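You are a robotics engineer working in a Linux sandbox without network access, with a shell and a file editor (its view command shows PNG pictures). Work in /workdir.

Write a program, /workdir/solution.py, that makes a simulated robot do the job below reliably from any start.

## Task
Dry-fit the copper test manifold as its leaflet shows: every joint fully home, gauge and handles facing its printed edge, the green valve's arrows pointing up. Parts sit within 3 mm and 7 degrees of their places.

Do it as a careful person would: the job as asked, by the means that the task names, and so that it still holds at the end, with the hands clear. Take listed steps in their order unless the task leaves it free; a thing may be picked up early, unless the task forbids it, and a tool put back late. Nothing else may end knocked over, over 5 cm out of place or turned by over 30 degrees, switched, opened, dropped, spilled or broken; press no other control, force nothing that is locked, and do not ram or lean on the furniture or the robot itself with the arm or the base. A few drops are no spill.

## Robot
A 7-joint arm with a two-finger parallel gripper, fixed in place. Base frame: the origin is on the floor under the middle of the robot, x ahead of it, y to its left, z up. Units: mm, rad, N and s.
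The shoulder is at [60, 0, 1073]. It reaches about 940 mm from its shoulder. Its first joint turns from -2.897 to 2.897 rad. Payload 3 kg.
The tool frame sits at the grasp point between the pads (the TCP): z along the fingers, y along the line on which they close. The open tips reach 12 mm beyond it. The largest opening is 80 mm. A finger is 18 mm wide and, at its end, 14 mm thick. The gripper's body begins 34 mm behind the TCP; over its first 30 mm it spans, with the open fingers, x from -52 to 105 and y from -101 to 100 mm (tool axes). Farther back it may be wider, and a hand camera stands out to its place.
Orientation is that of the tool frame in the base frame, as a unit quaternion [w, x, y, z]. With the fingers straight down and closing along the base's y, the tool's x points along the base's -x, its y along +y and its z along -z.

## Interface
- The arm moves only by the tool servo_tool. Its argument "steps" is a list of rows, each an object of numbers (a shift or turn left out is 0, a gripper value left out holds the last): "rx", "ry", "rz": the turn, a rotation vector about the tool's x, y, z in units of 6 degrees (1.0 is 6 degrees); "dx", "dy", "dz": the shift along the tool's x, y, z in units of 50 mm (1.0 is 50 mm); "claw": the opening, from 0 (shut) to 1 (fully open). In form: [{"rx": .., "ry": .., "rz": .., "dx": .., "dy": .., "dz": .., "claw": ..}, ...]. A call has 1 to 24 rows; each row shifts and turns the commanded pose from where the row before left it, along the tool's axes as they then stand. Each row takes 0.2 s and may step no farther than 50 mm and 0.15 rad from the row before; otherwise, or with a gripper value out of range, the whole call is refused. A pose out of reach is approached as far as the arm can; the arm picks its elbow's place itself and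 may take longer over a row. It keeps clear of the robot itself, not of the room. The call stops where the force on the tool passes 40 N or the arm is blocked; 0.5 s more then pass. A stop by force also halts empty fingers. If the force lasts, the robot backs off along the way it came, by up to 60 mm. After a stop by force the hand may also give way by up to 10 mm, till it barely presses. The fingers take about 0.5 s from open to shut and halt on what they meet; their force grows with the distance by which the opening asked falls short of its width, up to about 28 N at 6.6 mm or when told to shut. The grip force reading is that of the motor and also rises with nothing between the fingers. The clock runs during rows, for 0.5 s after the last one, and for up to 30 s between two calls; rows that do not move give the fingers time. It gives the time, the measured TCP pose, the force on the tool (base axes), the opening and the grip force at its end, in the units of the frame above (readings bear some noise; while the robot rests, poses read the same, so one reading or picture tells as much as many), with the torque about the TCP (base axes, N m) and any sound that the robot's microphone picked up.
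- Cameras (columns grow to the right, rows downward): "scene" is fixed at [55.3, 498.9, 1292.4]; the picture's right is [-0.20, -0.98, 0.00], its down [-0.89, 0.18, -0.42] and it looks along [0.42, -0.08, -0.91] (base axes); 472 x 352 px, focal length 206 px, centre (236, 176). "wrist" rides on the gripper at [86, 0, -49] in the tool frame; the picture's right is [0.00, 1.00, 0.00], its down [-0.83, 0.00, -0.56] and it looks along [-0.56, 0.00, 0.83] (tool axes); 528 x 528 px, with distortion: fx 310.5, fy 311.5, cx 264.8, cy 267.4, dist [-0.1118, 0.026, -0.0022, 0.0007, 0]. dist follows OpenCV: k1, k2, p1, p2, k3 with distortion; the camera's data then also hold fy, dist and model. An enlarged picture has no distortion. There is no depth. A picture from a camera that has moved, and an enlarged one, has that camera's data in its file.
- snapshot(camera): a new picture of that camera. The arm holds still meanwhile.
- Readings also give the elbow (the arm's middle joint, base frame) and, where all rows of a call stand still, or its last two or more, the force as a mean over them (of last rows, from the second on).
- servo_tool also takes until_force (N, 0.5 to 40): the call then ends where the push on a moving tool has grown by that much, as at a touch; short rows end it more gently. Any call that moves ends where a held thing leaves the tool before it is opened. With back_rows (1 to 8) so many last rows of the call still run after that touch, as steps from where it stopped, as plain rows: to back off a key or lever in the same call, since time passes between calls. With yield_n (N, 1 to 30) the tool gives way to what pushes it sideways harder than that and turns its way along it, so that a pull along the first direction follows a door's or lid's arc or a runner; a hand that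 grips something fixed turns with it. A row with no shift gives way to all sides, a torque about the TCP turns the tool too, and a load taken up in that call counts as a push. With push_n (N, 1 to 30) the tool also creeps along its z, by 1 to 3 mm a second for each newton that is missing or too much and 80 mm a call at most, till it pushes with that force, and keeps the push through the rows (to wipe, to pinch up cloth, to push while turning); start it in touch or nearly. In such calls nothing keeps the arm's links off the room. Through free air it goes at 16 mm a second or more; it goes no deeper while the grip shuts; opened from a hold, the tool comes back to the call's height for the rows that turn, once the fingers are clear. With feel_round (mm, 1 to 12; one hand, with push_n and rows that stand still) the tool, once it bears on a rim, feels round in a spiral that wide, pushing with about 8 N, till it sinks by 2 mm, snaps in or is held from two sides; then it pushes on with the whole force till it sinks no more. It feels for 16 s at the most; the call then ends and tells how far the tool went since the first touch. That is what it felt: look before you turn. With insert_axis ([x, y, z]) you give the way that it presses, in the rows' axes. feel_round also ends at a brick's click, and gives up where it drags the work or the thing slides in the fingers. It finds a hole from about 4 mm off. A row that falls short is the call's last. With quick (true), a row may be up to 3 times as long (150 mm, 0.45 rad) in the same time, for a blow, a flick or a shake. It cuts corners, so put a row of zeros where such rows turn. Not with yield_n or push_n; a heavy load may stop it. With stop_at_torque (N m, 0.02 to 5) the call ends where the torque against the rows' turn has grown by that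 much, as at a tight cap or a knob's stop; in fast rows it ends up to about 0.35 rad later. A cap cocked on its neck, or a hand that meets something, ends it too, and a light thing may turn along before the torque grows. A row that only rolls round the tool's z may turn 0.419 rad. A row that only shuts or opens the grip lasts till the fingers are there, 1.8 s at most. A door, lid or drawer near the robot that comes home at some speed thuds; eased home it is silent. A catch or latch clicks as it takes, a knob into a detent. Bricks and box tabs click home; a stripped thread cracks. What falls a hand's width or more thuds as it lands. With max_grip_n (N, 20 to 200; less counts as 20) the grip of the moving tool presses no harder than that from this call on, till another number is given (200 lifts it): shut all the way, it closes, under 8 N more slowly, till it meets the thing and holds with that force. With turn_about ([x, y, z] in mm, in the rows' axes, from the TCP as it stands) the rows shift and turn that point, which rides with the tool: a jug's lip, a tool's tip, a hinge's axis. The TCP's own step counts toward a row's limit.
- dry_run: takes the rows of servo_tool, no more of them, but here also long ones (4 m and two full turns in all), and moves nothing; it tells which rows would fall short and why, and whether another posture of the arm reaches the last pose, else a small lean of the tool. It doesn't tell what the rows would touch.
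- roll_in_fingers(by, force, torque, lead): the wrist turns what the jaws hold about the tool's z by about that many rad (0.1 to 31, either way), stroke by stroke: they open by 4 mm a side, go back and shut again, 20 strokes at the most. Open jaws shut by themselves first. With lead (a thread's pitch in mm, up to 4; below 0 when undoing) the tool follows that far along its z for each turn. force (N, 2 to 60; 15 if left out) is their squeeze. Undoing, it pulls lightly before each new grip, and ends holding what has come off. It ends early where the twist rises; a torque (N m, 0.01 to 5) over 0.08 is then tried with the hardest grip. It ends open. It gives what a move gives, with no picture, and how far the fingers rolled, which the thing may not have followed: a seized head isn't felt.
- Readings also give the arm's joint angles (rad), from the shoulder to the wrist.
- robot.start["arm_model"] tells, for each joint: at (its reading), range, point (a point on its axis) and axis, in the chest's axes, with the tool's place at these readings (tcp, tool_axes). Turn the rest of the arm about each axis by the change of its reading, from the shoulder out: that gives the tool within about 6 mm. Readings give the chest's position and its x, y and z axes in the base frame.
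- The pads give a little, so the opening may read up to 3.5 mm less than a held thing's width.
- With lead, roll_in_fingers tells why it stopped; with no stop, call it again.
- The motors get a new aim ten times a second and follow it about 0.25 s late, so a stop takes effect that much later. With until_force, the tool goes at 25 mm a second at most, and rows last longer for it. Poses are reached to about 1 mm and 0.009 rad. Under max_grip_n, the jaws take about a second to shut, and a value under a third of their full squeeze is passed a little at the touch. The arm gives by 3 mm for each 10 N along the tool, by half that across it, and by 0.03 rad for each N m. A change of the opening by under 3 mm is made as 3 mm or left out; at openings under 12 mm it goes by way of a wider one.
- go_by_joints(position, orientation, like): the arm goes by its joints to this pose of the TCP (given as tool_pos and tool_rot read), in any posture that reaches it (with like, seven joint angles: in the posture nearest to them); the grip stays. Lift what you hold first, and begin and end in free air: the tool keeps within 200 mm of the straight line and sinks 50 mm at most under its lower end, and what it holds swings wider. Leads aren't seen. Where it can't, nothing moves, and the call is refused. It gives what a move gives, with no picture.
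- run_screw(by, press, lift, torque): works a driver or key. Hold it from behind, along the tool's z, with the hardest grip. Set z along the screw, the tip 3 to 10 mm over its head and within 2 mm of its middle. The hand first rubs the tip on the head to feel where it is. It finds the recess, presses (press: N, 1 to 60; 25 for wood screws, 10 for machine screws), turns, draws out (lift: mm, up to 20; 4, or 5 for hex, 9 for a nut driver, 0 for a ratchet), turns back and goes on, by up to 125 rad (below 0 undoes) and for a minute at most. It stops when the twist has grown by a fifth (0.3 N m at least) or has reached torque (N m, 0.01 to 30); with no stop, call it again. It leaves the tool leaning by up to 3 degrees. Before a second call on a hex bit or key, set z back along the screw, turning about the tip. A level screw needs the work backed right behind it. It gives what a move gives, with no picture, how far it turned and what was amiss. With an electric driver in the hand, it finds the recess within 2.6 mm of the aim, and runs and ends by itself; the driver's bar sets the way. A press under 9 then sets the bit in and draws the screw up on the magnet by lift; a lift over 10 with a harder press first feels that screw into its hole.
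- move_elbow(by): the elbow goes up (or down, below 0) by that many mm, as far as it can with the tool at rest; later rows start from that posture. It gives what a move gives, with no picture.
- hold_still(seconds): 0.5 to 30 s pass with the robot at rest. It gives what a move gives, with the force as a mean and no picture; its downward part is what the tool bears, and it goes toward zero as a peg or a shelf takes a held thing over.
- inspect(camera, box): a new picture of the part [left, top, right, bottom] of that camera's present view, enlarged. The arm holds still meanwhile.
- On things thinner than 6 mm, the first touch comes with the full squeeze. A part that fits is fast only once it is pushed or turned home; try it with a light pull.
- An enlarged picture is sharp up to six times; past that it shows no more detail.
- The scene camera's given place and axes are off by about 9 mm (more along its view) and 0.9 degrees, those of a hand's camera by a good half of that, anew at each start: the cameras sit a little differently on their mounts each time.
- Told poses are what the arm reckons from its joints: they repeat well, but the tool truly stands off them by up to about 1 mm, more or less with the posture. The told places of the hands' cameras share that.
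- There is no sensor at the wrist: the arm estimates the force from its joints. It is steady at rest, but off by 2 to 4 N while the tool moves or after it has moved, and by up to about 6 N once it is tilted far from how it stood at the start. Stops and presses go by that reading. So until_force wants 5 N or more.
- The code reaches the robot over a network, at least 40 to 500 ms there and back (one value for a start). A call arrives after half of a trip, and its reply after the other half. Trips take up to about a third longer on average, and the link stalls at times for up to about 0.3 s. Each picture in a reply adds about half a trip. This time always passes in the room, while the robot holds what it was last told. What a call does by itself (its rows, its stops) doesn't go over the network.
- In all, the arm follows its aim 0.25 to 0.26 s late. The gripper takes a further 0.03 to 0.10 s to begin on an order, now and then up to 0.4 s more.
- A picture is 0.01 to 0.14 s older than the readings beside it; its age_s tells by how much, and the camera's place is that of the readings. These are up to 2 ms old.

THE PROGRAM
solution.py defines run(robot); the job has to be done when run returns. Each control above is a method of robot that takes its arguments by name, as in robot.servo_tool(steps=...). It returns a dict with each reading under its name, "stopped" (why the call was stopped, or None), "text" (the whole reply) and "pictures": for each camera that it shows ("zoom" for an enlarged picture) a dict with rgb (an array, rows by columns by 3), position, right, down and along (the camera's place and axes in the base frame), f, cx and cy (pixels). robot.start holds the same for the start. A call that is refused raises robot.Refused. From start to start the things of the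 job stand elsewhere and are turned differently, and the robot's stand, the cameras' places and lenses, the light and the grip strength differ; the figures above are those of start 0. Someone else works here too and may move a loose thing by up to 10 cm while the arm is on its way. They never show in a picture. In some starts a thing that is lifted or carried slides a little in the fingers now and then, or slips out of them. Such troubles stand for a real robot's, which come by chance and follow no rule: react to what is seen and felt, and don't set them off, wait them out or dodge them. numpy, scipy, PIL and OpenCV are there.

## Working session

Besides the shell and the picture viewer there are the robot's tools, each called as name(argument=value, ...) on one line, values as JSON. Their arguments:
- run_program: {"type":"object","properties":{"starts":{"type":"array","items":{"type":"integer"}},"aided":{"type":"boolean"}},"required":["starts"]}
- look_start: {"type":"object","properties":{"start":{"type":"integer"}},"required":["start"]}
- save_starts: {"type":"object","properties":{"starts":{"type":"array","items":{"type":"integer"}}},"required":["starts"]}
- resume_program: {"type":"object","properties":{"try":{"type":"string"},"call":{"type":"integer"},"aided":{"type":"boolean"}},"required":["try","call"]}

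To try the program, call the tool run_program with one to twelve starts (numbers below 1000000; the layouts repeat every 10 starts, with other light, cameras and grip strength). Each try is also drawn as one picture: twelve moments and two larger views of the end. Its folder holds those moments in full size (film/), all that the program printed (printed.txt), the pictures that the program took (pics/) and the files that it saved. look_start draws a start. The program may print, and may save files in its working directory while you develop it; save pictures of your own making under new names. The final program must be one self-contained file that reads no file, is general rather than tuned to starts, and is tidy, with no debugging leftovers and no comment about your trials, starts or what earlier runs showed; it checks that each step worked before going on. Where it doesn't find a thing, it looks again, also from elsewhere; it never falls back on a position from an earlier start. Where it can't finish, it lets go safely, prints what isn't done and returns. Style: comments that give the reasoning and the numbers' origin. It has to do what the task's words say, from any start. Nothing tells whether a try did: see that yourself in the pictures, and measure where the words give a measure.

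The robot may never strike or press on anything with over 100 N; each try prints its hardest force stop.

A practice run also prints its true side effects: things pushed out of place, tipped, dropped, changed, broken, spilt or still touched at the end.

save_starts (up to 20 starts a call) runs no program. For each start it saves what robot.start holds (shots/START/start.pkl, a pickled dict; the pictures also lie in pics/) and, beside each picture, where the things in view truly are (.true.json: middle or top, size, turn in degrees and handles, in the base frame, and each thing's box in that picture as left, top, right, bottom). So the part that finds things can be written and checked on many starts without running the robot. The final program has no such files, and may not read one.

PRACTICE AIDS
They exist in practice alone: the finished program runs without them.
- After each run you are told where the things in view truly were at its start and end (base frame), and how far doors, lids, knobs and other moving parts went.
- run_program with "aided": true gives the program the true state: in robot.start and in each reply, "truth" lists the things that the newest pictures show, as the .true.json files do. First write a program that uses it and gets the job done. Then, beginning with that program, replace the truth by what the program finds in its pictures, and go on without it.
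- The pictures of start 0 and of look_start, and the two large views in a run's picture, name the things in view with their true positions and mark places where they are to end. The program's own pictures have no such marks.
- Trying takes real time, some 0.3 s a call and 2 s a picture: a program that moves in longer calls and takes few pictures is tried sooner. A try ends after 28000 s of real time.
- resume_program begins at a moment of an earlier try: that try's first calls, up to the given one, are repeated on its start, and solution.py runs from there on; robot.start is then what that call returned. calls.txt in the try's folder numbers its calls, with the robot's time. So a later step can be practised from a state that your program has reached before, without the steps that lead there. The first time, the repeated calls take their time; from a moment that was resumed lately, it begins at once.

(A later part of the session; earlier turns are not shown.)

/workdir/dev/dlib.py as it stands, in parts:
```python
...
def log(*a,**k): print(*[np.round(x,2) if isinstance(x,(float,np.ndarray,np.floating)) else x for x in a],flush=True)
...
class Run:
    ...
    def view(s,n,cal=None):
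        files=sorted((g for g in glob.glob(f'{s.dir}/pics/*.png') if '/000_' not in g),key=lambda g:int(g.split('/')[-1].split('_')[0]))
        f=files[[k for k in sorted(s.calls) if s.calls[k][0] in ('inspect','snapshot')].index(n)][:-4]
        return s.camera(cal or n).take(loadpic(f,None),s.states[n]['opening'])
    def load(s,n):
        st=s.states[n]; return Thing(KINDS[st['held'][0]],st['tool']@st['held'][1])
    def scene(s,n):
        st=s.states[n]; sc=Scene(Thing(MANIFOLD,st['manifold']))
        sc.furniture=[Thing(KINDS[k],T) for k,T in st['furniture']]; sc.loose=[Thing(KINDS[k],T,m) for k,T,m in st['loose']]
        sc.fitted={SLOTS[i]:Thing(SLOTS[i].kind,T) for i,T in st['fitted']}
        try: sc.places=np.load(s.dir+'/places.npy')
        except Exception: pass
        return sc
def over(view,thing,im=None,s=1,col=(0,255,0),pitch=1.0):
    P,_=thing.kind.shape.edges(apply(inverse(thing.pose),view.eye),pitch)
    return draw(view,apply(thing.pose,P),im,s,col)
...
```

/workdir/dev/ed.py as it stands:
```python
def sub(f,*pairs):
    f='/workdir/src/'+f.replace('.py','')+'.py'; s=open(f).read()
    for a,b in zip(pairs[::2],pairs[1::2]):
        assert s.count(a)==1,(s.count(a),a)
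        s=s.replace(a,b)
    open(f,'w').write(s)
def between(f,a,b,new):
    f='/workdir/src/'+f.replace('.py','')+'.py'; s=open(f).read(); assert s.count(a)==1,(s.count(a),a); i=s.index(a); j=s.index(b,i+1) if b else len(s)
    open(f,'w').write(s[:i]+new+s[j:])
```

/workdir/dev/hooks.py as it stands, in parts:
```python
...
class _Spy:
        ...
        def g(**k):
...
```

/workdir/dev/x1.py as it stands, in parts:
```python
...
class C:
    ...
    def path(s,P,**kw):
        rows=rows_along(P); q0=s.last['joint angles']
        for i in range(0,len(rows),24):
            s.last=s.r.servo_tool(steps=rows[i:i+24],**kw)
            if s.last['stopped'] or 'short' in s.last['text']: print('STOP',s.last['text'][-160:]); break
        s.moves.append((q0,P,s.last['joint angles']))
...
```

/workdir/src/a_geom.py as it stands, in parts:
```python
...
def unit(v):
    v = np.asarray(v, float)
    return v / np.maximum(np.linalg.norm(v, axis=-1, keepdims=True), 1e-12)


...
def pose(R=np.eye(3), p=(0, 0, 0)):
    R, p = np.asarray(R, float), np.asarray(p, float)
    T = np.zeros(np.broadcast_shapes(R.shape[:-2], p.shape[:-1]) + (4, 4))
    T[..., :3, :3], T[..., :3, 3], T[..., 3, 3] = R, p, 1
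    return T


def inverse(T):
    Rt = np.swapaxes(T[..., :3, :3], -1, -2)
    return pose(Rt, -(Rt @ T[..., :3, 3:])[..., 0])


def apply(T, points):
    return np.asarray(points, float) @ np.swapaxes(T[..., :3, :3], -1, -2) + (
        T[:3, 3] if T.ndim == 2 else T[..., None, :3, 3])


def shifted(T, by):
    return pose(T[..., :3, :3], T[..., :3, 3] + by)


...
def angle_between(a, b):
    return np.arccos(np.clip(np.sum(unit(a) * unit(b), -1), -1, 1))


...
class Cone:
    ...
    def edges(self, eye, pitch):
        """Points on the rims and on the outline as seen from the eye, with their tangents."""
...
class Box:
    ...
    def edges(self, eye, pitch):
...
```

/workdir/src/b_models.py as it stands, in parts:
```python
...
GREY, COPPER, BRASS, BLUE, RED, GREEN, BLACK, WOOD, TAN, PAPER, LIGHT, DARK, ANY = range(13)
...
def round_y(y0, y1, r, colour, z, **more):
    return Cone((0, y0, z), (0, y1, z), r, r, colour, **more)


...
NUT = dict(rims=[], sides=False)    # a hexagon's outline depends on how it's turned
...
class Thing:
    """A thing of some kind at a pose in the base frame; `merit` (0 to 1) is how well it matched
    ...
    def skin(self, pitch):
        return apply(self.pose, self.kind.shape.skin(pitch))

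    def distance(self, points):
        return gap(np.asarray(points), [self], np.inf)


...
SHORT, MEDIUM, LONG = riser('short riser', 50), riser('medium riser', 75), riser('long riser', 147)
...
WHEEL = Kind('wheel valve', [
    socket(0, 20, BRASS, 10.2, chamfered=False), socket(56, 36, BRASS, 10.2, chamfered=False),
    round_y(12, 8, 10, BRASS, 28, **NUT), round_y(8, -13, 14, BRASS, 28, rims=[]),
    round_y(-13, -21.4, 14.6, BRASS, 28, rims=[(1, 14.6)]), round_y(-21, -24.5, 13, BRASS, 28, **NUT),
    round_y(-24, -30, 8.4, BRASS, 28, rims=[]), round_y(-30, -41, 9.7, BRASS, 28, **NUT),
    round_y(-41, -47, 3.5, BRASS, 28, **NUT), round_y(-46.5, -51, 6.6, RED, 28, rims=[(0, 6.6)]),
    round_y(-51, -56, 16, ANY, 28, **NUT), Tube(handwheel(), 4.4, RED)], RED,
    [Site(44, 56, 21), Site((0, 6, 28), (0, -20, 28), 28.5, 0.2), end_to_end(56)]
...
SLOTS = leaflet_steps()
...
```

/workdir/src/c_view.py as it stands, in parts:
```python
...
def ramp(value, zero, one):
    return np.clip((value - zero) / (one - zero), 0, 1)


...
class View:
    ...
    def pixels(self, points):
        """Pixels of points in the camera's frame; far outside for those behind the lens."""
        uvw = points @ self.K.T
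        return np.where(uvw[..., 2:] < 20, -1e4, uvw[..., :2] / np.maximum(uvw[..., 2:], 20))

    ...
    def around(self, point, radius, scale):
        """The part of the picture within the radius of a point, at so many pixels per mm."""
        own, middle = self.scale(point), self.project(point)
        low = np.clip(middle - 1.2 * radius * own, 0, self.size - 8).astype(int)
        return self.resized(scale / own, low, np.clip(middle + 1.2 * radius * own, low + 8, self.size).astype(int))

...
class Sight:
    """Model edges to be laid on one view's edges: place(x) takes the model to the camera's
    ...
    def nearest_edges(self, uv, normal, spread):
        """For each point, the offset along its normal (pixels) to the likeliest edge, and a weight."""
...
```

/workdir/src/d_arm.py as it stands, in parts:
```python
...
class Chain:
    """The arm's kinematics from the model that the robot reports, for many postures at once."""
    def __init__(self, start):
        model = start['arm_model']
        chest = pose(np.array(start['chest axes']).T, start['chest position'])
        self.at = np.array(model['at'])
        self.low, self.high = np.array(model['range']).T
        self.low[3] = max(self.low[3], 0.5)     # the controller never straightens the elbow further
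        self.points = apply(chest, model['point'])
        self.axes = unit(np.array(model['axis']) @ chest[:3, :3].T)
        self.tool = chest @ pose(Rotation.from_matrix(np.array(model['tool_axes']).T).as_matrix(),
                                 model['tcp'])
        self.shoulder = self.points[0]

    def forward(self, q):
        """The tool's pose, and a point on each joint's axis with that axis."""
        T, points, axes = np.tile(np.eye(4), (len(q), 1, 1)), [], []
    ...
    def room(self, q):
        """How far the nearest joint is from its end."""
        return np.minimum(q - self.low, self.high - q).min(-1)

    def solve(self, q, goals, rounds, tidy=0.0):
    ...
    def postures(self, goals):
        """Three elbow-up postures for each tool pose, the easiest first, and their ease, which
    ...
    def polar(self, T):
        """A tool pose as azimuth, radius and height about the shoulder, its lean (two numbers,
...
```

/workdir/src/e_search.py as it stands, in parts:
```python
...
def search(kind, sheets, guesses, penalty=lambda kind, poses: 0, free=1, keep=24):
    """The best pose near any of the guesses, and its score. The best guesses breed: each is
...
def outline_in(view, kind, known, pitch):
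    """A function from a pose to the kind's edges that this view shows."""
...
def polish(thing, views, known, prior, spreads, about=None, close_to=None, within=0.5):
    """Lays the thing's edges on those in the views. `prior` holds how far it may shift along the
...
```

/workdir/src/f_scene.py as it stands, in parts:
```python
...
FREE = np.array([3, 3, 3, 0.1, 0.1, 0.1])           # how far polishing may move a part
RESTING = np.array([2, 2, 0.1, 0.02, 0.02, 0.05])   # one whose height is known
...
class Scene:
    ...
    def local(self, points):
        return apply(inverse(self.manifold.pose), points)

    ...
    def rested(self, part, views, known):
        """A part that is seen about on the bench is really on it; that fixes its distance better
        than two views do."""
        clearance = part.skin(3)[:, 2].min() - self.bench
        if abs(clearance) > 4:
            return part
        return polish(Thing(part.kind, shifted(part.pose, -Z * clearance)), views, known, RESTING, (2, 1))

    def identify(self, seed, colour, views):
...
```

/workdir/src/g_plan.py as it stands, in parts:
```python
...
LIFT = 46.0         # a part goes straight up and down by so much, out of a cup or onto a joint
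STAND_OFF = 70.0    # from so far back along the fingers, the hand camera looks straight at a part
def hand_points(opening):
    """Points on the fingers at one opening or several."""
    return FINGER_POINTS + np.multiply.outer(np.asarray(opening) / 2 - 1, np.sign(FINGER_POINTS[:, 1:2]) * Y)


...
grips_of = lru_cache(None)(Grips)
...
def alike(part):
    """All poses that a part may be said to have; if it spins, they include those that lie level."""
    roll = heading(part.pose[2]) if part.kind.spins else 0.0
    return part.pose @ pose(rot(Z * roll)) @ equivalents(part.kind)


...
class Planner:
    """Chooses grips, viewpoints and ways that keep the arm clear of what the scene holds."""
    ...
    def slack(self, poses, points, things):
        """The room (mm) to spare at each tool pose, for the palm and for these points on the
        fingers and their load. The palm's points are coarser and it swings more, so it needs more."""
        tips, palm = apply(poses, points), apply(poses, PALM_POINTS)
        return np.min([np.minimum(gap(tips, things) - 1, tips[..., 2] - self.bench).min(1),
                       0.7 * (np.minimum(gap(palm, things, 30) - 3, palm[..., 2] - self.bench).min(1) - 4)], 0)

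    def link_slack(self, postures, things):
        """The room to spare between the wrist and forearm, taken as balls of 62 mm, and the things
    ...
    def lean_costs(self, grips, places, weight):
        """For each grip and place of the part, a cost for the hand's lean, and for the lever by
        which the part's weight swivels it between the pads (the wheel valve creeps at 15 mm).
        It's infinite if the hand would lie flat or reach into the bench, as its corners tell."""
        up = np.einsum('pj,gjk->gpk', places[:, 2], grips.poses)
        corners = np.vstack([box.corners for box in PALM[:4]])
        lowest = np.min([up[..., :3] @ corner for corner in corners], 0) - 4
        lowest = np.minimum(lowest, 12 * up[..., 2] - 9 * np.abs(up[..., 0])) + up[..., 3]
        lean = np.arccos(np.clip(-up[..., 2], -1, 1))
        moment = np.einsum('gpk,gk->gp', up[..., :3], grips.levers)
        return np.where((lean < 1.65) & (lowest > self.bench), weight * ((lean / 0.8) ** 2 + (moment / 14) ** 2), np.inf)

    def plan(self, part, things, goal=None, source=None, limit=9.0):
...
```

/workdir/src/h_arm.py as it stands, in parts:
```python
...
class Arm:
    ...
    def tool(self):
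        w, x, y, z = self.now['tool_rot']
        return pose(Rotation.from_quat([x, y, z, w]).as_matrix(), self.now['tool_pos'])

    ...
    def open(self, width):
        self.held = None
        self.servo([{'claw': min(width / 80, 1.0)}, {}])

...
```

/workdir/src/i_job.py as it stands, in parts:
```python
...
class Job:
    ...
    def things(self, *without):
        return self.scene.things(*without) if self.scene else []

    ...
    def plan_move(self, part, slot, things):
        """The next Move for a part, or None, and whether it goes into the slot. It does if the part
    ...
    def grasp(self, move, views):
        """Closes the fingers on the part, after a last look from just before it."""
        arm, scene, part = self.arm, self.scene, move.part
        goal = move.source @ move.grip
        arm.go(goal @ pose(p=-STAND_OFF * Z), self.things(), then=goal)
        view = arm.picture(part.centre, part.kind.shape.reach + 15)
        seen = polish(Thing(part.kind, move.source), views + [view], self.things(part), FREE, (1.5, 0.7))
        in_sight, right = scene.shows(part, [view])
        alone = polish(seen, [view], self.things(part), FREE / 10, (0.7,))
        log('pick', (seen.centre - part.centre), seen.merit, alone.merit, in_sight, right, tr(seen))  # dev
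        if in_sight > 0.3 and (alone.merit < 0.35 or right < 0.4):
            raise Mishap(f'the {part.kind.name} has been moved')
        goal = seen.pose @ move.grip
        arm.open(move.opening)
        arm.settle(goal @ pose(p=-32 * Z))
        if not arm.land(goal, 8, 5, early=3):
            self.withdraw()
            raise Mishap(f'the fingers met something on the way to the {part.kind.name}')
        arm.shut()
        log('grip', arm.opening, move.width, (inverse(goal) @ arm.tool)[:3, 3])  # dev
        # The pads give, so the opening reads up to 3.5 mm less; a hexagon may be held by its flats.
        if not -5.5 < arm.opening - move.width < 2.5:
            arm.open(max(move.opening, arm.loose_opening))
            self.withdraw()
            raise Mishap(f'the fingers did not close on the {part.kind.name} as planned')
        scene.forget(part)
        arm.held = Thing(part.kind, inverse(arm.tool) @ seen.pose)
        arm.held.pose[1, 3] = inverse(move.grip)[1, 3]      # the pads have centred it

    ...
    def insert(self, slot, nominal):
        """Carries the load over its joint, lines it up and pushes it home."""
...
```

```bash
cd /workdir; echo 24; grep -n "wheel" runs/013_start24/log.txt | cut -c1-260 | head -14; echo 26; grep -n "MISHAP" -B4 -A4 runs/013_start26/log.txt | cut -c1-230 | head -12; grep -n furniture runs/013_start26/log.txt runs/013_start27/log.txt | cut -c1-200; echo 27; sed -n '/===== the short riser over socket 3/,$p' runs/013_start27/log.txt | cut -c1-220 | head -26
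```

```text
24
9:[47 164s]    wheel valve [442. -35.  21.] 89 0.55
119:[269 423s] ===== the wheel valve over socket 2 593.00
120:[273 438s] examine wheel valve [442. -35.  21.] ((silencer [434. -12.  12.] 0.51 (((silen 459 0.46) (silen 507 0.50)) 2.00 0.79) T:[-96.6 290.9  13.5] yaw - tilt 0/95))
121:[282 458s] search_near ((wheel valve [442. -36.  21.] 0.61) (hose tail [536.  13.  11.] 0.46) (hose tail [621. 119.  10.] 0.46) (hose tail [608. -14.  16.] 0.52))
122:[282 458s] MISHAP the wheel valve is not where it was seen
123:[286 469s] examine wheel valve [442. -36.  21.] ((wheel valve [442. -35.  21.] 0.46 (((wheel 1501 0.67)) 2.00 0.70) T:[ 1.   1.1 -2.7] yaw 2.7 tilt 90/91))
125:[295 487s] MISHAP the wheel valve is not where it was seen
129:[347 551s] search_all 350 20 ((wheel valve [443. -35.  21.] 0.43))
26
64-[148 286s] move True 0.60 16.00 [-13.  -0.  64.] lean (11 11)
65-[153 291s] pick [-0.27 -0.11  0.27] 0.84 0.90 0.91 0.87 T:[-0.1  0.1 -0.6] yaw - tilt 0/0
66-[157 293s] grip 15.30 16.00 [-0.02 -0.35 -0.14]
67-[158 294s]   reply stopped in row 2: the held thing left the tool; the commanded pose is now the measured one stopped in row 2: the held thing left the tool; the commanded pose is now the measured one
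68:[158 294s] MISHAP the medium riser slipped out of the fingers
69-[167 312s] search_near ((medium riser [-288.  161.    8.] 0.93))
70-[171 318s] examine medium riser [-288.  161.    8.] ((medium riser [-287.  161.    8.] 0.91 (((mediu 957 0.88) (long  824 0.73)) 2.00 0.89) T:[ 0.4 -0.7  0.5] yaw - tilt 90/90))
71:[171 325s] MISHAP the hand cannot get at the medium riser
72-[174 331s] examine medium riser [-287.  161.    8.] ((medium riser [-287.  161.    8.] 0.89 (((mediu 915 0.90) (long  555 0.73)) 2.00 0.89) T:[ 0.3 -0.6  0.4] yaw - tilt 90/90))
73:[174 339s] MISHAP the hand cannot get at the medium riser
74-[178 345s] examine medium riser [-287.  161.    8.] ((medium riser [-287.  161.    8.] 0.92 (((mediu 977 0.90) (long  838 0.75)) 2.00 0.91) T:[ 0.7 -0.5  0.4] yaw - tilt 90/90))
75:[178 352s] MISHAP the hand cannot get at the medium riser
runs/013_start26/log.txt:7:[53 178s] furniture ((pipe board [-311.   -6.] 0.62) (fittings board [320. -60.] 0.66) (leaflet [-53. 171.] 0.72)) 3207
runs/013_start27/log.txt:6:[43 125s] furniture ((pipe board [-315.  -60.] 0.73) (fittings board [327. -36.] 0.67) (leaflet [ 86. 165.] 0.76)) 3198
27
[404 540s] ===== the short riser over socket 3 767.50
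[410 545s] examine short riser [-327.   89.   25.] ((short riser [-327.   89.   25.] 0.81 (((short 610 0.81)) 1.90 0.90) T:[-0.1  1.   0.7] yaw - tilt 0/180))
[410 567s] MISHAP the hand cannot get at the short riser
[414 575s] examine short riser [-327.   89.   25.] ((short riser [-327.   90.   25.] 0.83 (((short 634 0.84)) 2.00 0.93) T:[-0.4  0.9  0.7] yaw - tilt 0/0))
[414 579s] move True 3.57 16.00 [-37.  -0.  37.] lean (45 45)
[418 584s] pick [-0.03 -0.04 -0.34] 0.87 0.92 1.00 0.23 T:[-0.4  0.9  1. ] yaw - tilt 0/0
[418 584s] MISHAP the short riser has been moved
[423 588s] examine short riser [-327.   90.   25.] ((short riser [-327.   89.   25.] 0.82 (((short 570 0.82)) 2.00 0.89) T:[-0.1  0.9  0.6] yaw - tilt 0/0))
[423 617s] MISHAP the hand cannot get at the short riser
[427 626s] examine short riser [-327.   89.   25.] ((short riser [-327.   89.   25.] 0.82 (((short 591 0.83)) 2.00 0.91) T:[-0.2  0.9  0.7] yaw - tilt 0/180))
[427 647s] move True 4.06 16.00 [-28.  -0.  40.] lean (45 45)
[429 652s] pick [-0.01 -0.01 -0.21] 0.87 0.91 1.00 0.47 T:[-0.2  0.9  0.9] yaw - tilt 0/0
[432 653s]   reply None 
[432 653s] MISHAP the arm fell short of a pose
[436 657s] examine short riser [-327.   89.   25.] ((short riser [-327.   89.   25.] 0.85 (((short 614 0.84)) 2.00 0.93) T:[-0.1  0.8  0.6] yaw - tilt 0/0))
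[436 690s] MISHAP the hand cannot get at the short riser
[440 700s] examine short riser [-327.   89.   25.] ((short riser [-327.   89.   25.] 0.84 (((short 621 0.83)) 2.00 0.91) T:[-0.1  1.2  0.6] yaw - tilt 0/0))
[440 730s] MISHAP the hand cannot get at the short riser
[444 739s] examine short riser [-327.   89.   25.] ((short riser [-327.   89.   25.] 0.79 (((short 634 0.80)) 2.00 0.93) T:[-0.3  1.   0.7] yaw - tilt 0/0))
[444 770s] MISHAP the hand cannot get at the short riser
[448 780s] examine short riser [-327.   89.   25.] ((short riser [-327.   89.   25.] 0.83 (((short 606 0.82)) 2.00 0.94) T:[-0.3  0.9  0.6] yaw - tilt 0/0))
[448 786s] move True 3.97 16.00 [-25.  -0.  37.] lean (45 45)
[450 789s] pick [-0.16 -0.16  0.09] 0.87 0.92 1.00 0.38 T:[-0.1  1.   0.5] yaw - tilt 0/0
[450 789s] MISHAP the short riser has been moved
[455 795s] examine short riser [-327.   89.   25.] ((short riser [-327.   90.   25.] 0.83 (((short 625 0.81)) 2.00 0.93) T:[-0.4  0.8  0.6] yaw - tilt 0/0))
[455 825s] MISHAP the hand cannot get at the short riser
```

```bash
cd /workdir; cat > dev/w.py <<'EOF'
import sys; sys.path.insert(0,'/workdir/dev')
from dlib import *
ims=[]
for name,n0,at,ks in (('013_start24',283,(442,-35,21),(0,1)),('013_start26',168,(-287,161,8),(0,1)),('013_start27',407,(-327,89,25),(0,4))):
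    r=Run(name); ns=[n for n in r.calls if r.calls[n][0]=='inspect' and n>n0]; sc=r.scene(ns[0])
    for k in ks:
        v=r.view(ns[k]); im=None
        for t in sc.things():
            if t.distance(apply(sc.manifold.pose,at))<100: im=over(v,t,im)
        ims.append(cv2.resize(im,(440,440)))
    print(name,[ns[k] for k in ks],'robot',sc.local(np.array([60,0,1073])).round())
cv2.imwrite('/workdir/view/a.png',np.vstack([np.hstack(ims[0::2]),np.hstack(ims[1::2])]))
EOF
python dev/w.py
```

```text
013_start24 [284, 286] robot [ 113. -567.  343.]
013_start26 [169, 171] robot [ 163. -568.  343.]
013_start27 [408, 418] robot [ 220. -599.  344.]
```

View /workdir/view/a.png

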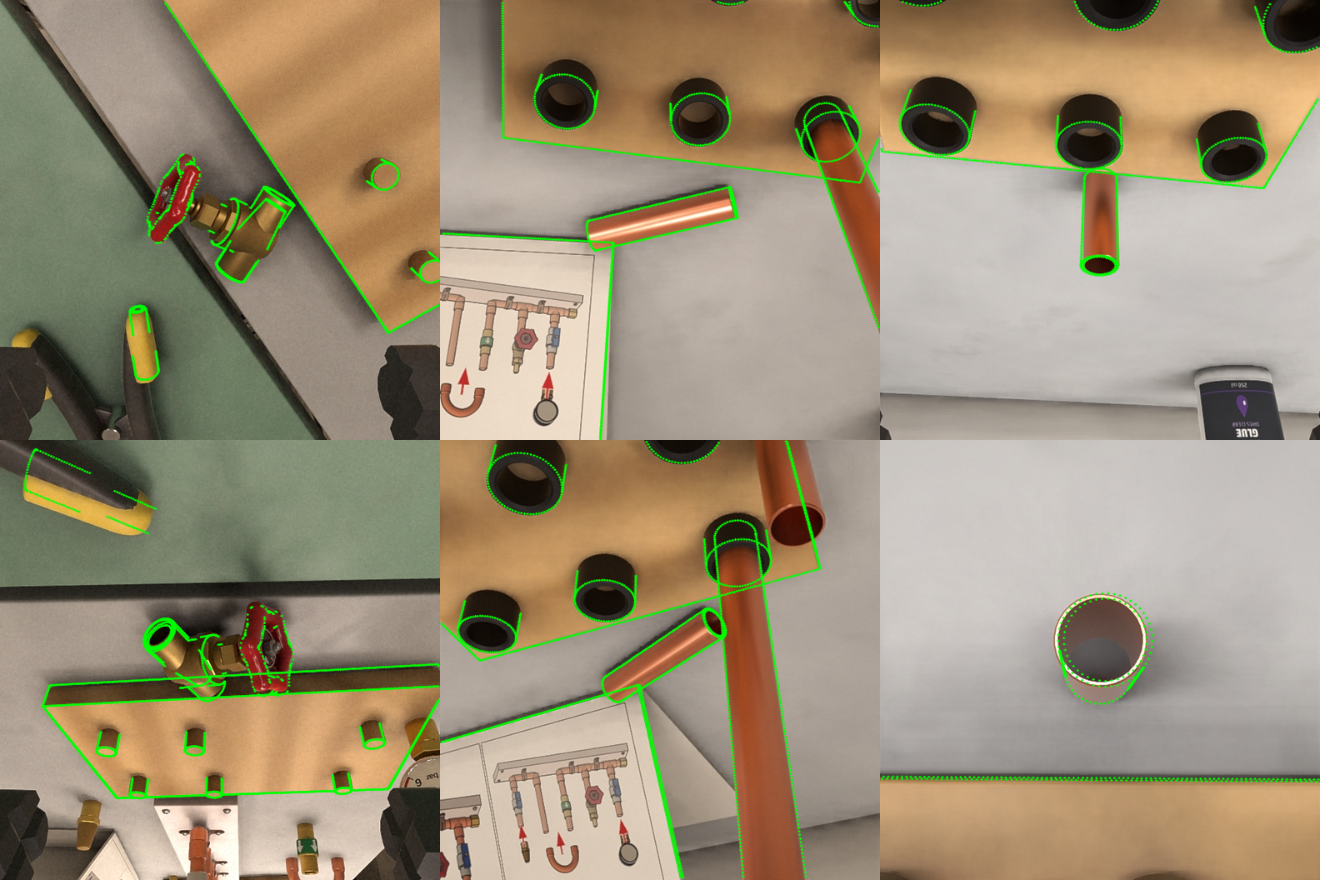

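```bash
cd /workdir; cat > dev/w.py <<'EOF'
import sys; sys.path.insert(0,'/workdir/dev')
from dlib import *
import re, collections
np.set_printoptions(precision=2,suppress=True,linewidth=220)
r=Run('013_start27'); ch=Chain(r.start)
print(apply(inverse(ch.tool),ch.points), ch.axes@ch.tool[:3,:3], np.linalg.norm(ch.points[3]-ch.points[0]),np.linalg.norm(ch.points[3]-ch.points[5]))
for n in range(428,435): print(n,r.calls[n],np.array(r.states[n]['q']),ch.polar(r.states[n]['tool']))
D=collections.defaultdict(list)
for f in glob.glob('/workdir/runs/01[123]*/log.txt'):
    for l in open(f):
        m=re.search(r'examine ([a-z ]+) \[.*?\] \(\(([a-z ]+) \[[^\]]*\] ([\d.]+) .*?T:\[([^\]]*)\] yaw \S+ tilt (\d+)/',l)
        if m and np.abs(np.array(m[4].split(),float)).max()<5: D[m[2],'lie' if 40<int(m[5])<140 else 'up'].append(float(m[3]))
for k in sorted(D): print(k,len(D[k]),np.percentile(D[k],[0,10,50]))
EOF
python dev/w.py; grep -n "def polish" -B2 -A22 src/c_view.py; grep -n "def align" -A62 src/c_view.py
```

```text
[[ 419.58  -73.94  -64.54]
 [ 419.58  -73.94  -64.54]
 [ 506.41  -89.12 -367.97]
 [ 428.44  -75.35 -391.03]
 [  86.65  -15.25 -207.03]
 [  86.65  -15.25 -207.03]
 [  -0.02   -0.03 -100.  ]] [[ 0.   -0.   -1.  ]
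 [ 0.17  0.99 -0.  ]
 [ 0.27 -0.05 -0.96]
 [ 0.17  0.98  0.  ]
 [-0.75  0.13  0.64]
 [ 0.17  0.98  0.  ]
 [-0.   -0.    1.  ]] 326.61582937757316 392.79698318597104
428 ('servo_tool', {}) [ 0.71  0.89 -0.21  1.01  0.22  1.19 -0.68] [  0.6  786.77 963.     0.04  -0.06   0.59]
429 ('inspect', {'camera': 'wrist', 'box': [191, 194, 347, 350]}) [ 1.02  1.15 -0.4   1.14 -0.59  0.51 -1.67] [  0.72 838.88 828.2   -0.56  -0.55   2.35]
430 ('servo_tool', {}) [ 1.02  1.15 -0.4   1.14 -0.59  0.51 -1.67] [  0.72 838.88 828.2   -0.56  -0.55   2.35]
431 ('servo_tool', {}) [ 1.02  1.14 -0.4   1.14 -0.59  0.51 -1.67] [  0.72 838.53 827.7   -0.56  -0.55   2.35]
432 ('servo_tool', {'until_force': 8}) [ 0.94  1.4  -0.38  0.71 -0.5   0.76 -1.67] [  0.7  859.9  800.8   -0.63  -0.47   2.22]
433 ('servo_tool', {}) [ 0.9   1.54 -0.44  0.48 -0.38  0.82 -1.73] [  0.69 865.44 789.2   -0.62  -0.48   2.23]
434 ('inspect', {'camera': 'wrist', 'box': [171, 172, 362, 363]}) [ 0.74  0.91 -0.26  0.99  0.26  1.22 -0.7 ] [  0.6  787.74 963.8    0.04  -0.05   0.59]
('ball cock', 'lie') 17 [0.7  0.74 0.76]
('ball cock', 'up') 25 [0.55 0.59 0.72]
('check valve', 'lie') 1 [0.8 0.8 0.8]
('check valve', 'up') 13 [0.78 0.82 0.85]
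('gauge', 'up') 10 [0.57 0.59 0.64]
('hose tail', 'lie') 3 [0.79 0.8  0.82]
('hose tail', 'up') 10 [0.7  0.74 0.88]
('long riser', 'up') 13 [0.81 0.82 0.85]
('medium riser', 'lie') 15 [0.84 0.85 0.89]
('medium riser', 'up') 28 [0.72 0.75 0.8 ]
('return bend', 'up') 25 [0.73 0.77 0.82]
('short riser', 'lie') 8 [0.69 0.72 0.87]
('short riser', 'up') 73 [0.55 0.75 0.81]
('silencer', 'lie') 4 [0.54 0.58 0.69]
('silencer', 'up') 12 [0.73 0.87 0.91]
('wheel valve', 'lie') 12 [0.46 0.51 0.62]
('wheel valve', 'up') 12 [0.54 0.55 0.62]
209:def align(sights, start, prior, spreads, within=0.5):
210-    """Moves the numbers `start` till model edges lie on the pictures' edges. `prior` is how far
211-    each number may be off, and `spreads` the distances (mm) within which edges are sought, from
212-    wide to narrow. Gives the numbers and the share of edges that is met within so many mm."""
213-    x, prior = np.array(start, float), np.array(prior, float)
214-    for spread in spreads:
215-        outlines = [sight.outline(x) for sight in sights]
216-        for _ in range(3):
217-            weights, push = np.diag(1 / prior ** 2), (start - x) / prior ** 2
218-            met = total = 0
219-            for sight, (points, tangents) in zip(sights, outlines):
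220-                if len(points) < 5:
221-                    continue
222-                view, T = sight.view, sight.place(x)
223-                uv = view.pixels(apply(T, points))
224-                along = unit(view.pixels(apply(T, points + 0.2 * tangents)) - uv)
225-                normal = np.column_stack([-along[:, 1], along[:, 0]])
226-                scale = view.K[0, 0] / max(apply(T, points)[:, 2].mean(), 20)
227-                width = max(spread * scale, 0.8)
228-                offset, weight = sight.nearest_edges(uv, normal, width)
229-                met += np.sum(weight * (np.abs(offset) < max(within * scale, 1.0)))
230-                total += len(points)
231-                # Neighbouring points err together, so each counts as good to 0.6 mm only.
232-                weight = weight / (1 + (offset / (0.7 * width)) ** 2) ** 2 / max(0.6 * scale, 1.5) ** 2
233-                J = np.column_stack([
234-                    np.sum((view.pixels(apply(sight.place(x + step), points)) - uv) * normal, 1) / step.sum()
235-                    for step in np.diag(prior * 1e-3)])
236-                J[np.abs(J).max(1) > 1e4] = 0
237-                weights += J.T @ (J * weight[:, None])
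238-                push += J.T @ (weight * offset)
239-            x += np.linalg.solve(weights, push)
240-    return x, met / max(total, 1)
241-
242-
243-def nudge(x):
244-    """Six numbers as a small motion: a shift and a turn."""
245-    return pose(rot(x[3:6]), x[:3])
```

```bash
cd /workdir; sed -n 150,208p src/c_view.py; grep -n "def polish" -A22 src/e_search.py src/f_scene.py | cut -d- -f2- | cut -c1-170; sed -n 240,278p src/a_geom.py
```

```text
    def render(self, things):
        """The depth and colour of the nearest of these things at each pixel."""
        step = 1 if self.size.max() < 250 else 2
        depth = np.full(-(-self.size[::-1] // step), np.inf, np.float32)
        colour = np.full(depth.shape, -1, np.int8)
        for thing in things:
            T = inverse(thing.pose)
            eye, camera = apply(T, self.eye), inverse(T @ self.pose)
            for solid in thing.kind.shape.solids:
                uv = self.pixels(apply(camera, solid.corners)) / step
                if (uv[:, 0] < -4e3).all():
                    continue
                low, high = np.maximum(uv.min(0), 0).astype(int), np.minimum(uv.max(0) + 2, depth.shape[::-1]).astype(int)
                if (uv[:, 0] < -4e3).any():
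                    low, high = (0, 0), depth.shape[::-1]
                if high[0] > low[0] and high[1] > low[1]:
                    window = np.s_[low[1]:high[1], low[0]:high[0]]
                    v, u = np.mgrid[window]
                    rays = self.rays(np.column_stack([u.ravel(), v.ravel()]) * step + (step - 1) / 2)
                    t = solid.entry(eye, rays @ T[:3, :3].T).reshape(u.shape)
                    colour[window][t < depth[window]] = solid.colour
                    depth[window] = np.minimum(depth[window], t)
        return [m.repeat(step, 0).repeat(step, 1)[:self.size[1], :self.size[0]] for m in (depth, colour)]


def sample(image, uv):
    """Bilinear values at any array of pixels; zero outside the picture."""
    flat = np.asarray(uv, np.float32).reshape(-1, 2)
    rows = max(1, -(-len(flat) // 1024))
    grid = np.resize(flat, (rows, 1024, 2)) if len(flat) else np.zeros((1, 1, 2), np.float32)
    out = cv2.remap(image, grid, None, cv2.INTER_LINEAR)
    return out.reshape((-1,) + image.shape[2:])[:len(flat)].reshape(uv.shape[:-1] + image.shape[2:])


class Sight:
    """Model edges to be laid on one view's edges: place(x) takes the model to the camera's
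    frame, and outline(x) gives its visible edge points and their tangents."""

    def __init__(self, view, outline, place):
        self.view, self.outline, self.place, self.tones = view, outline, place, view.tones()

    def nearest_edges(self, uv, normal, spread):
        """For each point, the offset along its normal (pixels) to the likeliest edge, and a weight."""
        steps = np.arange(-int(2.5 * spread) - 3, int(2.5 * spread) + 4)
        line = uv[:, None] + steps[:, None] * normal[:, None]
        aside = np.stack([normal[:, 1], -normal[:, 0]], -1)[:, None]
        profile = sum(sample(self.tones, line + k * aside) for k in (-1.5, 0, 1.5)) / 3
        slope = np.linalg.norm(profile[:, 2:] - profile[:, :-2], axis=2) / 2
        left, mid, right = slope[:, :-2], slope[:, 1:-1], slope[:, 2:]
        strength = mid ** 2 / (mid ** 2 + 2.5 ** 2)
        merit = ((mid >= left) & (mid > right)) * strength * mid ** 0.3
        merit = merit * np.exp(-0.5 * (steps[2:-2] / spread) ** 2) * self.view.inside(line[:, 2:-2], 3)
        i, best = np.arange(len(uv)), merit.argmax(1)
        bend = np.minimum(left[i, best] - 2 * mid[i, best] + right[i, best], -1e-6)
        offset = steps[2:-2][best] + np.clip(0.5 * (left[i, best] - right[i, best]) / bend, -1, 1)
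        return offset, strength[i, best] * (merit[i, best] > 0)


src/e_search.py:147:def polish(thing, views, known, prior, spreads, about=None, close_to=None, within=0.5):
148-    """Lays the thing's edges on those in the views. `prior` holds how far it may shift along the
149-    axes of the frame `about` (else the base's, at its centre) and turn about them. Gives the new
150-    thing; its merit is the share of its edges that were met. With `close_to`, only the edges round
151-    that point are used."""
152-    kind = thing.kind
153-    centre, reach = (thing.centre, kind.shape.reach) if close_to is None else (close_to, 30)
154-    about = pose(p=centre) if about is None else about
155-    inner = inverse(about) @ thing.pose
156-
157-    def moved(x):
158-        return about @ nudge(x) @ inner
159-
160-    sights = []
161-    for view in views:
162-        view = view.around(centre, reach + 8, min(view.scale(centre), 4.0))
163-        outline = outline_in(view, kind, known, max(1.5, reach / 50))
164-        sights.append(Sight(view, lambda x, outline=outline: outline(moved(x)),
165-                            lambda x, into=inverse(view.pose): into @ moved(x)))
166-    x, met = align(sights, np.zeros(6), prior, spreads, within)
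167-    return Thing(kind, moved(x), met)
168-
169-

    def entries(self, eye, rays):
        return np.array([s.entry(eye, rays) for s in self.solids])

    def hides(self, eye, points, slack=0.6):
        """Which points lie more than the slack behind the surface, seen from the eye."""
        rays = points - eye
        length = np.linalg.norm(rays, axis=1)
        hidden = np.zeros(len(points), bool)
        near = np.linalg.norm(np.cross(rays, self.centre - eye), axis=1) < self.reach * length
        if near.any():
            hidden[near] = (1 - self.entries(eye, rays[near]).min(0)) * length[near] > slack
        return hidden

    def edges(self, eye, pitch):
        """The edge points that the shape itself doesn't hide, with their tangents."""
        found = [s.edges(eye, pitch) for s in self.solids]
        points, tangents = (np.vstack(column) for column in zip(*found))
        # A ray along an outline only grazes its own cone, so it's aimed a hair to each side.
        aside = 0.05 * unit(np.cross(points - eye, tangents))
        seen = ~(self.hides(eye, points + aside) & self.hides(eye, points - aside))
        return points[seen], tangents[seen]

    def skin(self, pitch):
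        """Points on the outer surface, about a pitch apart."""
        if pitch not in self.skins:
            points = np.vstack([s.surface(pitch) for s in self.solids])
            self.skins[pitch] = points[self.distance(points) > -0.3]
        return self.skins[pitch]


def spread_out(points, n):
    """So many of the points, each as far as can be from those before it."""
    far, chosen = np.linalg.norm(points - points.mean(0), axis=1), []
    for _ in range(n):
        chosen.append(points[far.argmax()])
        away = np.linalg.norm(points - chosen[-1], axis=1)
        far = away if len(chosen) == 1 else np.minimum(far, away)
    return np.array(chosen)
```

```bash
cd /workdir; cat > dev/w.py <<'EOF'
import sys; sys.path.insert(0,'/workdir/dev')
from dlib import *
import re
ims=[]
for name in ('013_start24','013_start21','013_start29','013_start23'):
    r=Run(name); L=[l for l in open(r.dir+'/log.txt') if 'examine wheel' in l]; n=int(L[0][1:].split()[0])
    ns=[k for k in r.calls if r.calls[k][0]=='inspect' and k<=n][-2:]; sc=r.scene(ns[0]); w=[t for t in sc.loose if t.kind is WHEEL][0]
    views=[r.view(k) for k in ns]; w=polish(w,views,sc.things(w),FREE,(2,1)); print(name,w.merit,w.skin(3)[:,2].min()-sc.bench)
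    for v in views:
        v=v.around(w.centre,55,3.0); P,Tn=outline_in(v,WHEEL,sc.things(w),1.5)(w.pose); s=Sight(v,None,None); T=inverse(v.pose)@w.pose
        uv=v.pixels(apply(T,P)); al=unit(v.pixels(apply(T,P+.2*Tn))-uv); off,wt=s.nearest_edges(uv,np.column_stack([-al[:,1],al[:,0]]),3)
        im=np.ascontiguousarray(v.rgb[...,::-1].clip(0,255).astype(np.uint8))
        for p,o,x in zip(uv,off,wt): cv2.circle(im,tuple(int(a) for a in p),1,(0,255,0) if abs(o)<1.5 and x>.5 else (255,0,255),-1)
        ims.append(cv2.resize(im,(330,330)))
cv2.imwrite('/workdir/view/a.png',np.vstack([np.hstack(ims[0::2]),np.hstack(ims[1::2])]))
EOF
python dev/w.py
```

```text
013_start24 0.6512181 -2.157122156089372
013_start21 0.72179824 0.09604085680530261
013_start29 0.698893 -0.03647219664037493
013_start23 0.6247739 -0.12490442970761251
```

View /workdir/view/a.png

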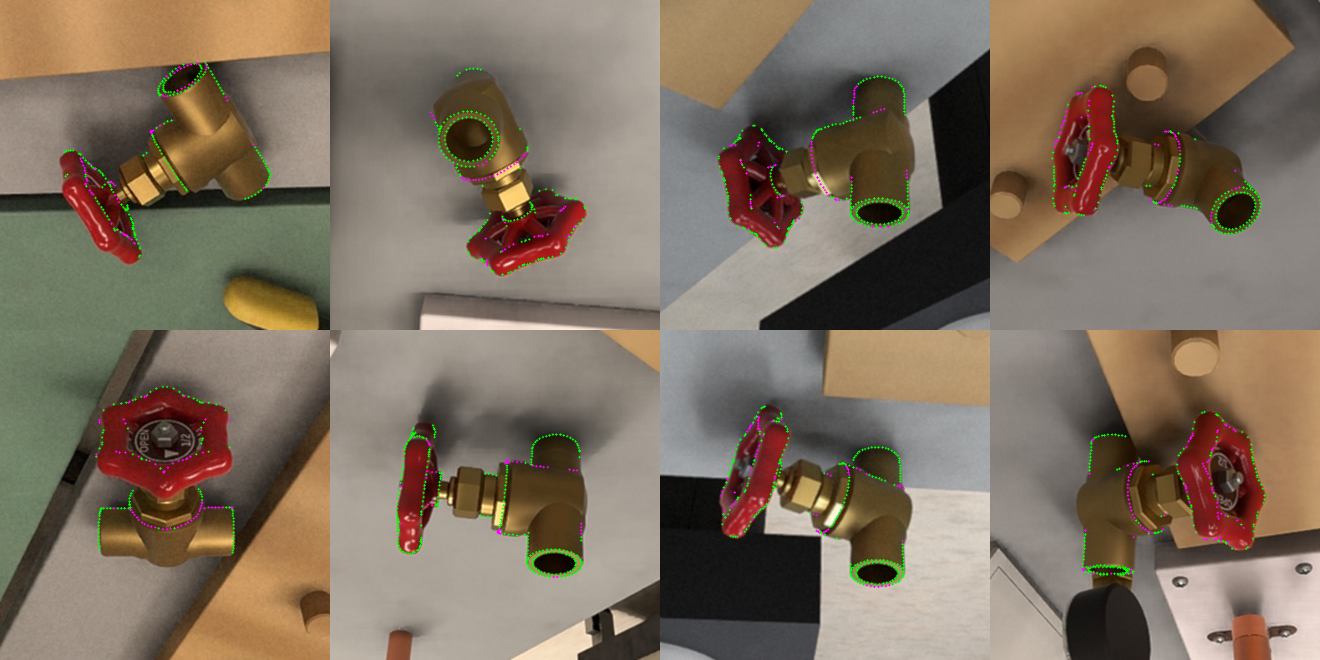

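```bash
cd /workdir; cat > dev/e1.py <<'EOF'
import sys; sys.path.insert(0,'/workdir/dev')
from ed import *
sub('b_models','round_y(-13, -21.4, 14.6, BRASS, 28, rims=[(1, 14.6)])','round_y(-13, -21.4, 14.6, BRASS, 28, rims=[])',
'round_y(-51, -56, 16, ANY, 28, **NUT)','round_y(-51.5, -57.5, 18, ANY, 28, **NUT)')
sub('f_scene','''        than two views do."""
''','''        than two views do. It may still lie on something thin, or dip into a seam."""
''','''        return polish(Thing(part.kind, shifted(part.pose, -Z * clearance)), views, known, RESTING, (2, 1))
''','''        snapped = polish(Thing(part.kind, shifted(part.pose, -Z * clearance)), views, known, RESTING, (2, 1))
        return snapped if snapped.merit > 0.9 * part.merit else part
''')
sub('i_job','if in_sight > 0.3 and (alone.merit < 0.35 or right < 0.4):','''# A pipe that is seen end on shows little of its colour, but fine edges.
        if in_sight > 0.3 and alone.merit < (0.35 if right > 0.4 else 0.65):''')
sub('d_arm','''        self.shoulder = self.points[0]
''','''        self.shoulder = self.points[0]
        self.bones = np.linalg.norm(self.points[[0, 5]] - self.points[3], axis=1)
        self.wrist = apply(inverse(self.tool), self.points[5])
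''','''        """How far the nearest joint is from its end."""
        return np.minimum(q - self.low, self.high - q).min(-1)
''','''        """How far the nearest joint is from its end. The elbow's last 0.2 rad add only 5 mm of
        reach, less than the model may be off, so they don't count."""
        return np.minimum(q - self.low - 0.2 * (np.arange(7) == 3), self.high - q).min(-1)

    def most_room(self, places, fingers):
        """The elbow's room at best, with the TCP at these places and the fingers in these directions.
        The wrist may be anywhere on a circle round the hand."""
        offset = places + self.wrist[2] * fingers - self.shoulder
        along = np.sum(offset * fingers, -1)
        aside = np.sqrt(np.maximum(np.sum(offset ** 2, -1) - along ** 2, 0)) - np.hypot(*self.wrist[:2])
        bend = np.arccos(np.clip((along ** 2 + aside ** 2 - self.bones @ self.bones) / (2 * self.bones.prod()), -1, 1))
        return bend - 0.23      # the arm is straight at 0.47
''')
sub('g_plan','''        It's infinite if the hand would lie flat or reach into the bench, as its corners tell."""''',
'''        It's infinite if the hand would lie flat, reach into the bench or be too far out."""''',
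'''        up = np.einsum('pj,gjk->gpk', places[:, 2], grips.poses)
''','''        up = np.einsum('pj,gjk->gpk', places[:, 2], grips.poses)
        room = self.chain.most_room(*(np.einsum('pij,gj->gpi', places[:, :3], grips.poses[..., k]) for k in (3, 2)))
''','''        return np.where((lean < 1.65) & (lowest > self.bench), weight * ((lean / 0.8) ** 2 + (moment / 14) ** 2), np.inf)
''','''        costs = weight * ((lean / 0.8) ** 2 + (moment / 14) ** 2) + ramp(room, 0.5, 0) ** 2
        return np.where((lean < 1.65) & (lowest > self.bench) & (room > 0.08), costs, np.inf)
''')
EOF
python dev/e1.py; python dev/w.py; cat > dev/w2.py <<'EOF'
import sys; sys.path.insert(0,'/workdir/dev')
from dlib import *
np.set_printoptions(precision=2,suppress=True,linewidth=220)
for name,n,kind,slot in (('013_start27',410,SHORT,SLOTS[12]),('013_start26',172,MEDIUM,SLOTS[3]),('013_start24',283,WHEEL,SLOTS[7])):
    r=Run(name); sc=r.scene(n); st=dict(r.start,pictures=pickle.load(open('/workdir/shots/10/start.pkl','rb'))['pictures'])
    class R: start=st
    job=Job(R); job.scene=sc; pl=job.planner; pl.bench=sc.bench
    sc.loose=[t for t in sc.loose if t.merit>.55]
    part=[t for t in sc.loose if t.kind is kind][-1]; print(name,sc.local(part.centre))
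    for k in range(3):
        t=time.time(); m,d=job.plan_move(part,slot,job.things(part))
        if m: T=m.source@m.grip; print(d,round(m.cost,2),m.width,pl.chain.polar(T),[x[0,0] for x in pl.chain.postures(T[None])],[round(np.degrees(angle_between((T @ m.grip)[:3, 2], -Z))) for T in (m.source, m.goal)],round(time.time()-t,1))
        else: print(None,time.time()-t)
EOF
export OMP_NUM_THREADS=1 OPENBLAS_NUM_THREADS=1; python dev/w2.py
```

```text
013_start24 0.6809266 -2.1116804714679347
013_start21 0.7693487 0.10495492373104298
013_start29 0.7202745 0.004760985390817041
013_start23 0.67661303 -0.13260610037184506
013_start27 [-326.68   89.46   25.1 ]
None 4.326313257217407
None 2.7044436931610107
None 2.8764116764068604
013_start26 [-287.08  160.98    7.84]
None 2.0208466053009033
None 2.074860095977783
None 2.243168354034424
013_start24 [442.39 -35.59  21.32]
True 6.99 9.0 [  0.2  599.94 778.24  -0.55  -0.61   2.74] [array([ 0.29,  0.62, -0.02,  2.07, -1.87,  0.57, -0.93]), np.float64(0.36460640258427957)] [47, 45] 4.3
True 6.99 9.0 [  0.2  599.94 778.24  -0.55  -0.61   2.74] [array([ 0.29,  0.62, -0.02,  2.07, -1.87,  0.57, -0.93]), np.float64(0.36460640258427957)] [47, 45] 3.7
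True 6.99 9.0 [  0.2  599.94 778.24  -0.55  -0.61   2.74] [array([ 0.29,  0.62, -0.02,  2.07, -1.87,  0.57, -0.93]), np.float64(0.36460640258427957)] [47, 45] 3.7
```

```bash
cd /workdir; sed -n 6,24p runs/013_start27/log.txt | grep short | cut -c1-100; cat > dev/w3.py <<'EOF'
import sys; sys.path.insert(0,'/workdir/dev')
from dlib import *
np.set_printoptions(precision=2,suppress=True,linewidth=220)
name,n,kind={'27':('013_start27',410,SHORT),'26':('013_start26',172,MEDIUM)}[sys.argv[1]]
r=Run(name); sc=r.scene(n); pl=Planner(Chain(r.start)); pl.bench=sc.bench; sc.loose=[t for t in sc.loose if t.merit>.55]
part=[t for t in sc.loose if t.kind is kind][-1]; things=sc.things(part); g=grips_of(kind); src=alike(part)
print(pl.chain.polar(part.pose)[:3],part.centre,part.pose[:3,2])
c=pl.lean_costs(g,src,.5); I,J=np.nonzero(np.isfinite(c)); print(len(g.poses),len(I))
if len(I):
  T=src[J]@g.poses[I]; S=np.array([pl.slack(shifted(T@pose(p=-b*STAND_OFF*Z),u*LIFT*Z),hand_points(g.openings[I]),things)-4.5*b-u for b,u in((0,0),(1,0),(0,1),(1,1))]).T
  q,e=pl.chain.postures(T); print('slack ok',(S.min(1)>0).sum(),'ease ok',(e[:,0]>0).sum())
  worth=np.minimum(S.min(1),e[:,0]*30)
  for k in np.argsort(-worth)[:40:4]:
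    s=[pl.slack(T[k][None],hand_points(g.openings[I[k]]),x)[0] for x in [[]]+[[t] for t in things]]
    print(g.widths[I[k]],g.poses[I[k]][:3,3],pl.chain.polar(T[k])[1:],S[k].round(1),(["bench"]+[t.kind.name[:7] for t in things])[np.argmin(s)],e[k,0].round(2),q[k,0,2:6],pl.link_slack(q[k,:1],things).round())
EOF
python dev/w3.py 27; python dev/w3.py 26
```

```text
[43 125s]    short riser [-408. -124.   25.] 1 0.67
[43 125s]    short riser [-327.   89.   25.] 1 0.79
[43 125s]    short riser [-94. -31.  44.] 0 0.77
[43 125s]    short riser [-325. -225.   25.] 1 0.71
[43 125s]    short riser [-104.   16.   44.] 179 0.71
[43 125s] ===== the short riser over socket 1 80.20
[  0.67 879.38 729.47] [749.28 545.58 754.46] [-0.   -0.01  1.  ]
1402 426
slack ok 41 ease ok 202
16.0 [ 0.   -8.2  48.44] [870.6  777.8    0.05  -0.6    3.21] [ 9.1 12.4 24.8 18.2] pipe bo 0.19 [ 0.16  0.89 -0.15  0.32] [-54.]
16.0 [ 0.   -5.6  48.44] [873.19 777.83   0.05  -0.6    3.21] [ 9.2 12.7 25.9 18.6] pipe bo 0.15 [ 0.15  0.86 -0.14  0.34] [-56.]
16.0 [ 0. -3. 53.] [875.73 782.42   0.05  -0.6    3.21] [11.9 15.2 27.1 20. ] pipe bo 0.13 [ 0.15  0.84 -0.13  0.35] [-55.]
16.0 [ 0. -3. 53.] [875.73 782.42   0.06  -0.8    3.21] [ 3.6  5.1 17.7  8.8] pipe bo 0.2 [ 0.18  0.95 -0.25  0.05] [-47.]
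16.0 [ 0.   -3.   48.44] [875.83 777.87  -0.11  -0.59   2.95] [ 9.1  6.8 23.6 15.5] pipe bo 0.1 [-0.12  0.81 -0.06  0.37] [-38.]
16.0 [ 0.   -5.6  39.33] [873.39 768.74  -0.11  -0.59   2.95] [ 2.7  5.2 22.6 13.4] pipe bo 0.1 [-0.12  0.81 -0.06  0.36] [-42.]
16.0 [ 0.  0. 53.] [878.72 782.46   0.05  -0.6    3.21] [12.  15.7 27.6 20.4] pipe bo 0.09 [ 0.14  0.79 -0.12  0.37] [-56.]
16.0 [ 0.   -8.2  39.33] [871.14 768.68   0.2   -0.57   3.48] [ 2.7  5.8 18.5 10.5] pipe bo 0.08 [ 0.47  0.79 -0.3   0.42] [-51.]
16.0 [ 0.   -3.   48.44] [876.08 777.88  -0.34  -0.72   2.68] [ 0.7  5.7 14.   7.4] pipe bo 0.15 [-0.41  0.87 -0.32  0.26] [-26.]
16.0 [ 0.   -5.6  48.44] [873.19 777.83   0.06  -0.8    3.21] [ 0.1  4.8 14.5  7. ] pipe bo 0.2 [ 0.18  0.96 -0.25  0.04] [-48.]
[  1.38 865.8  737.59] [256.61 833.73 737.54] [ 0.9  -0.44 -0.  ]
650 0
```

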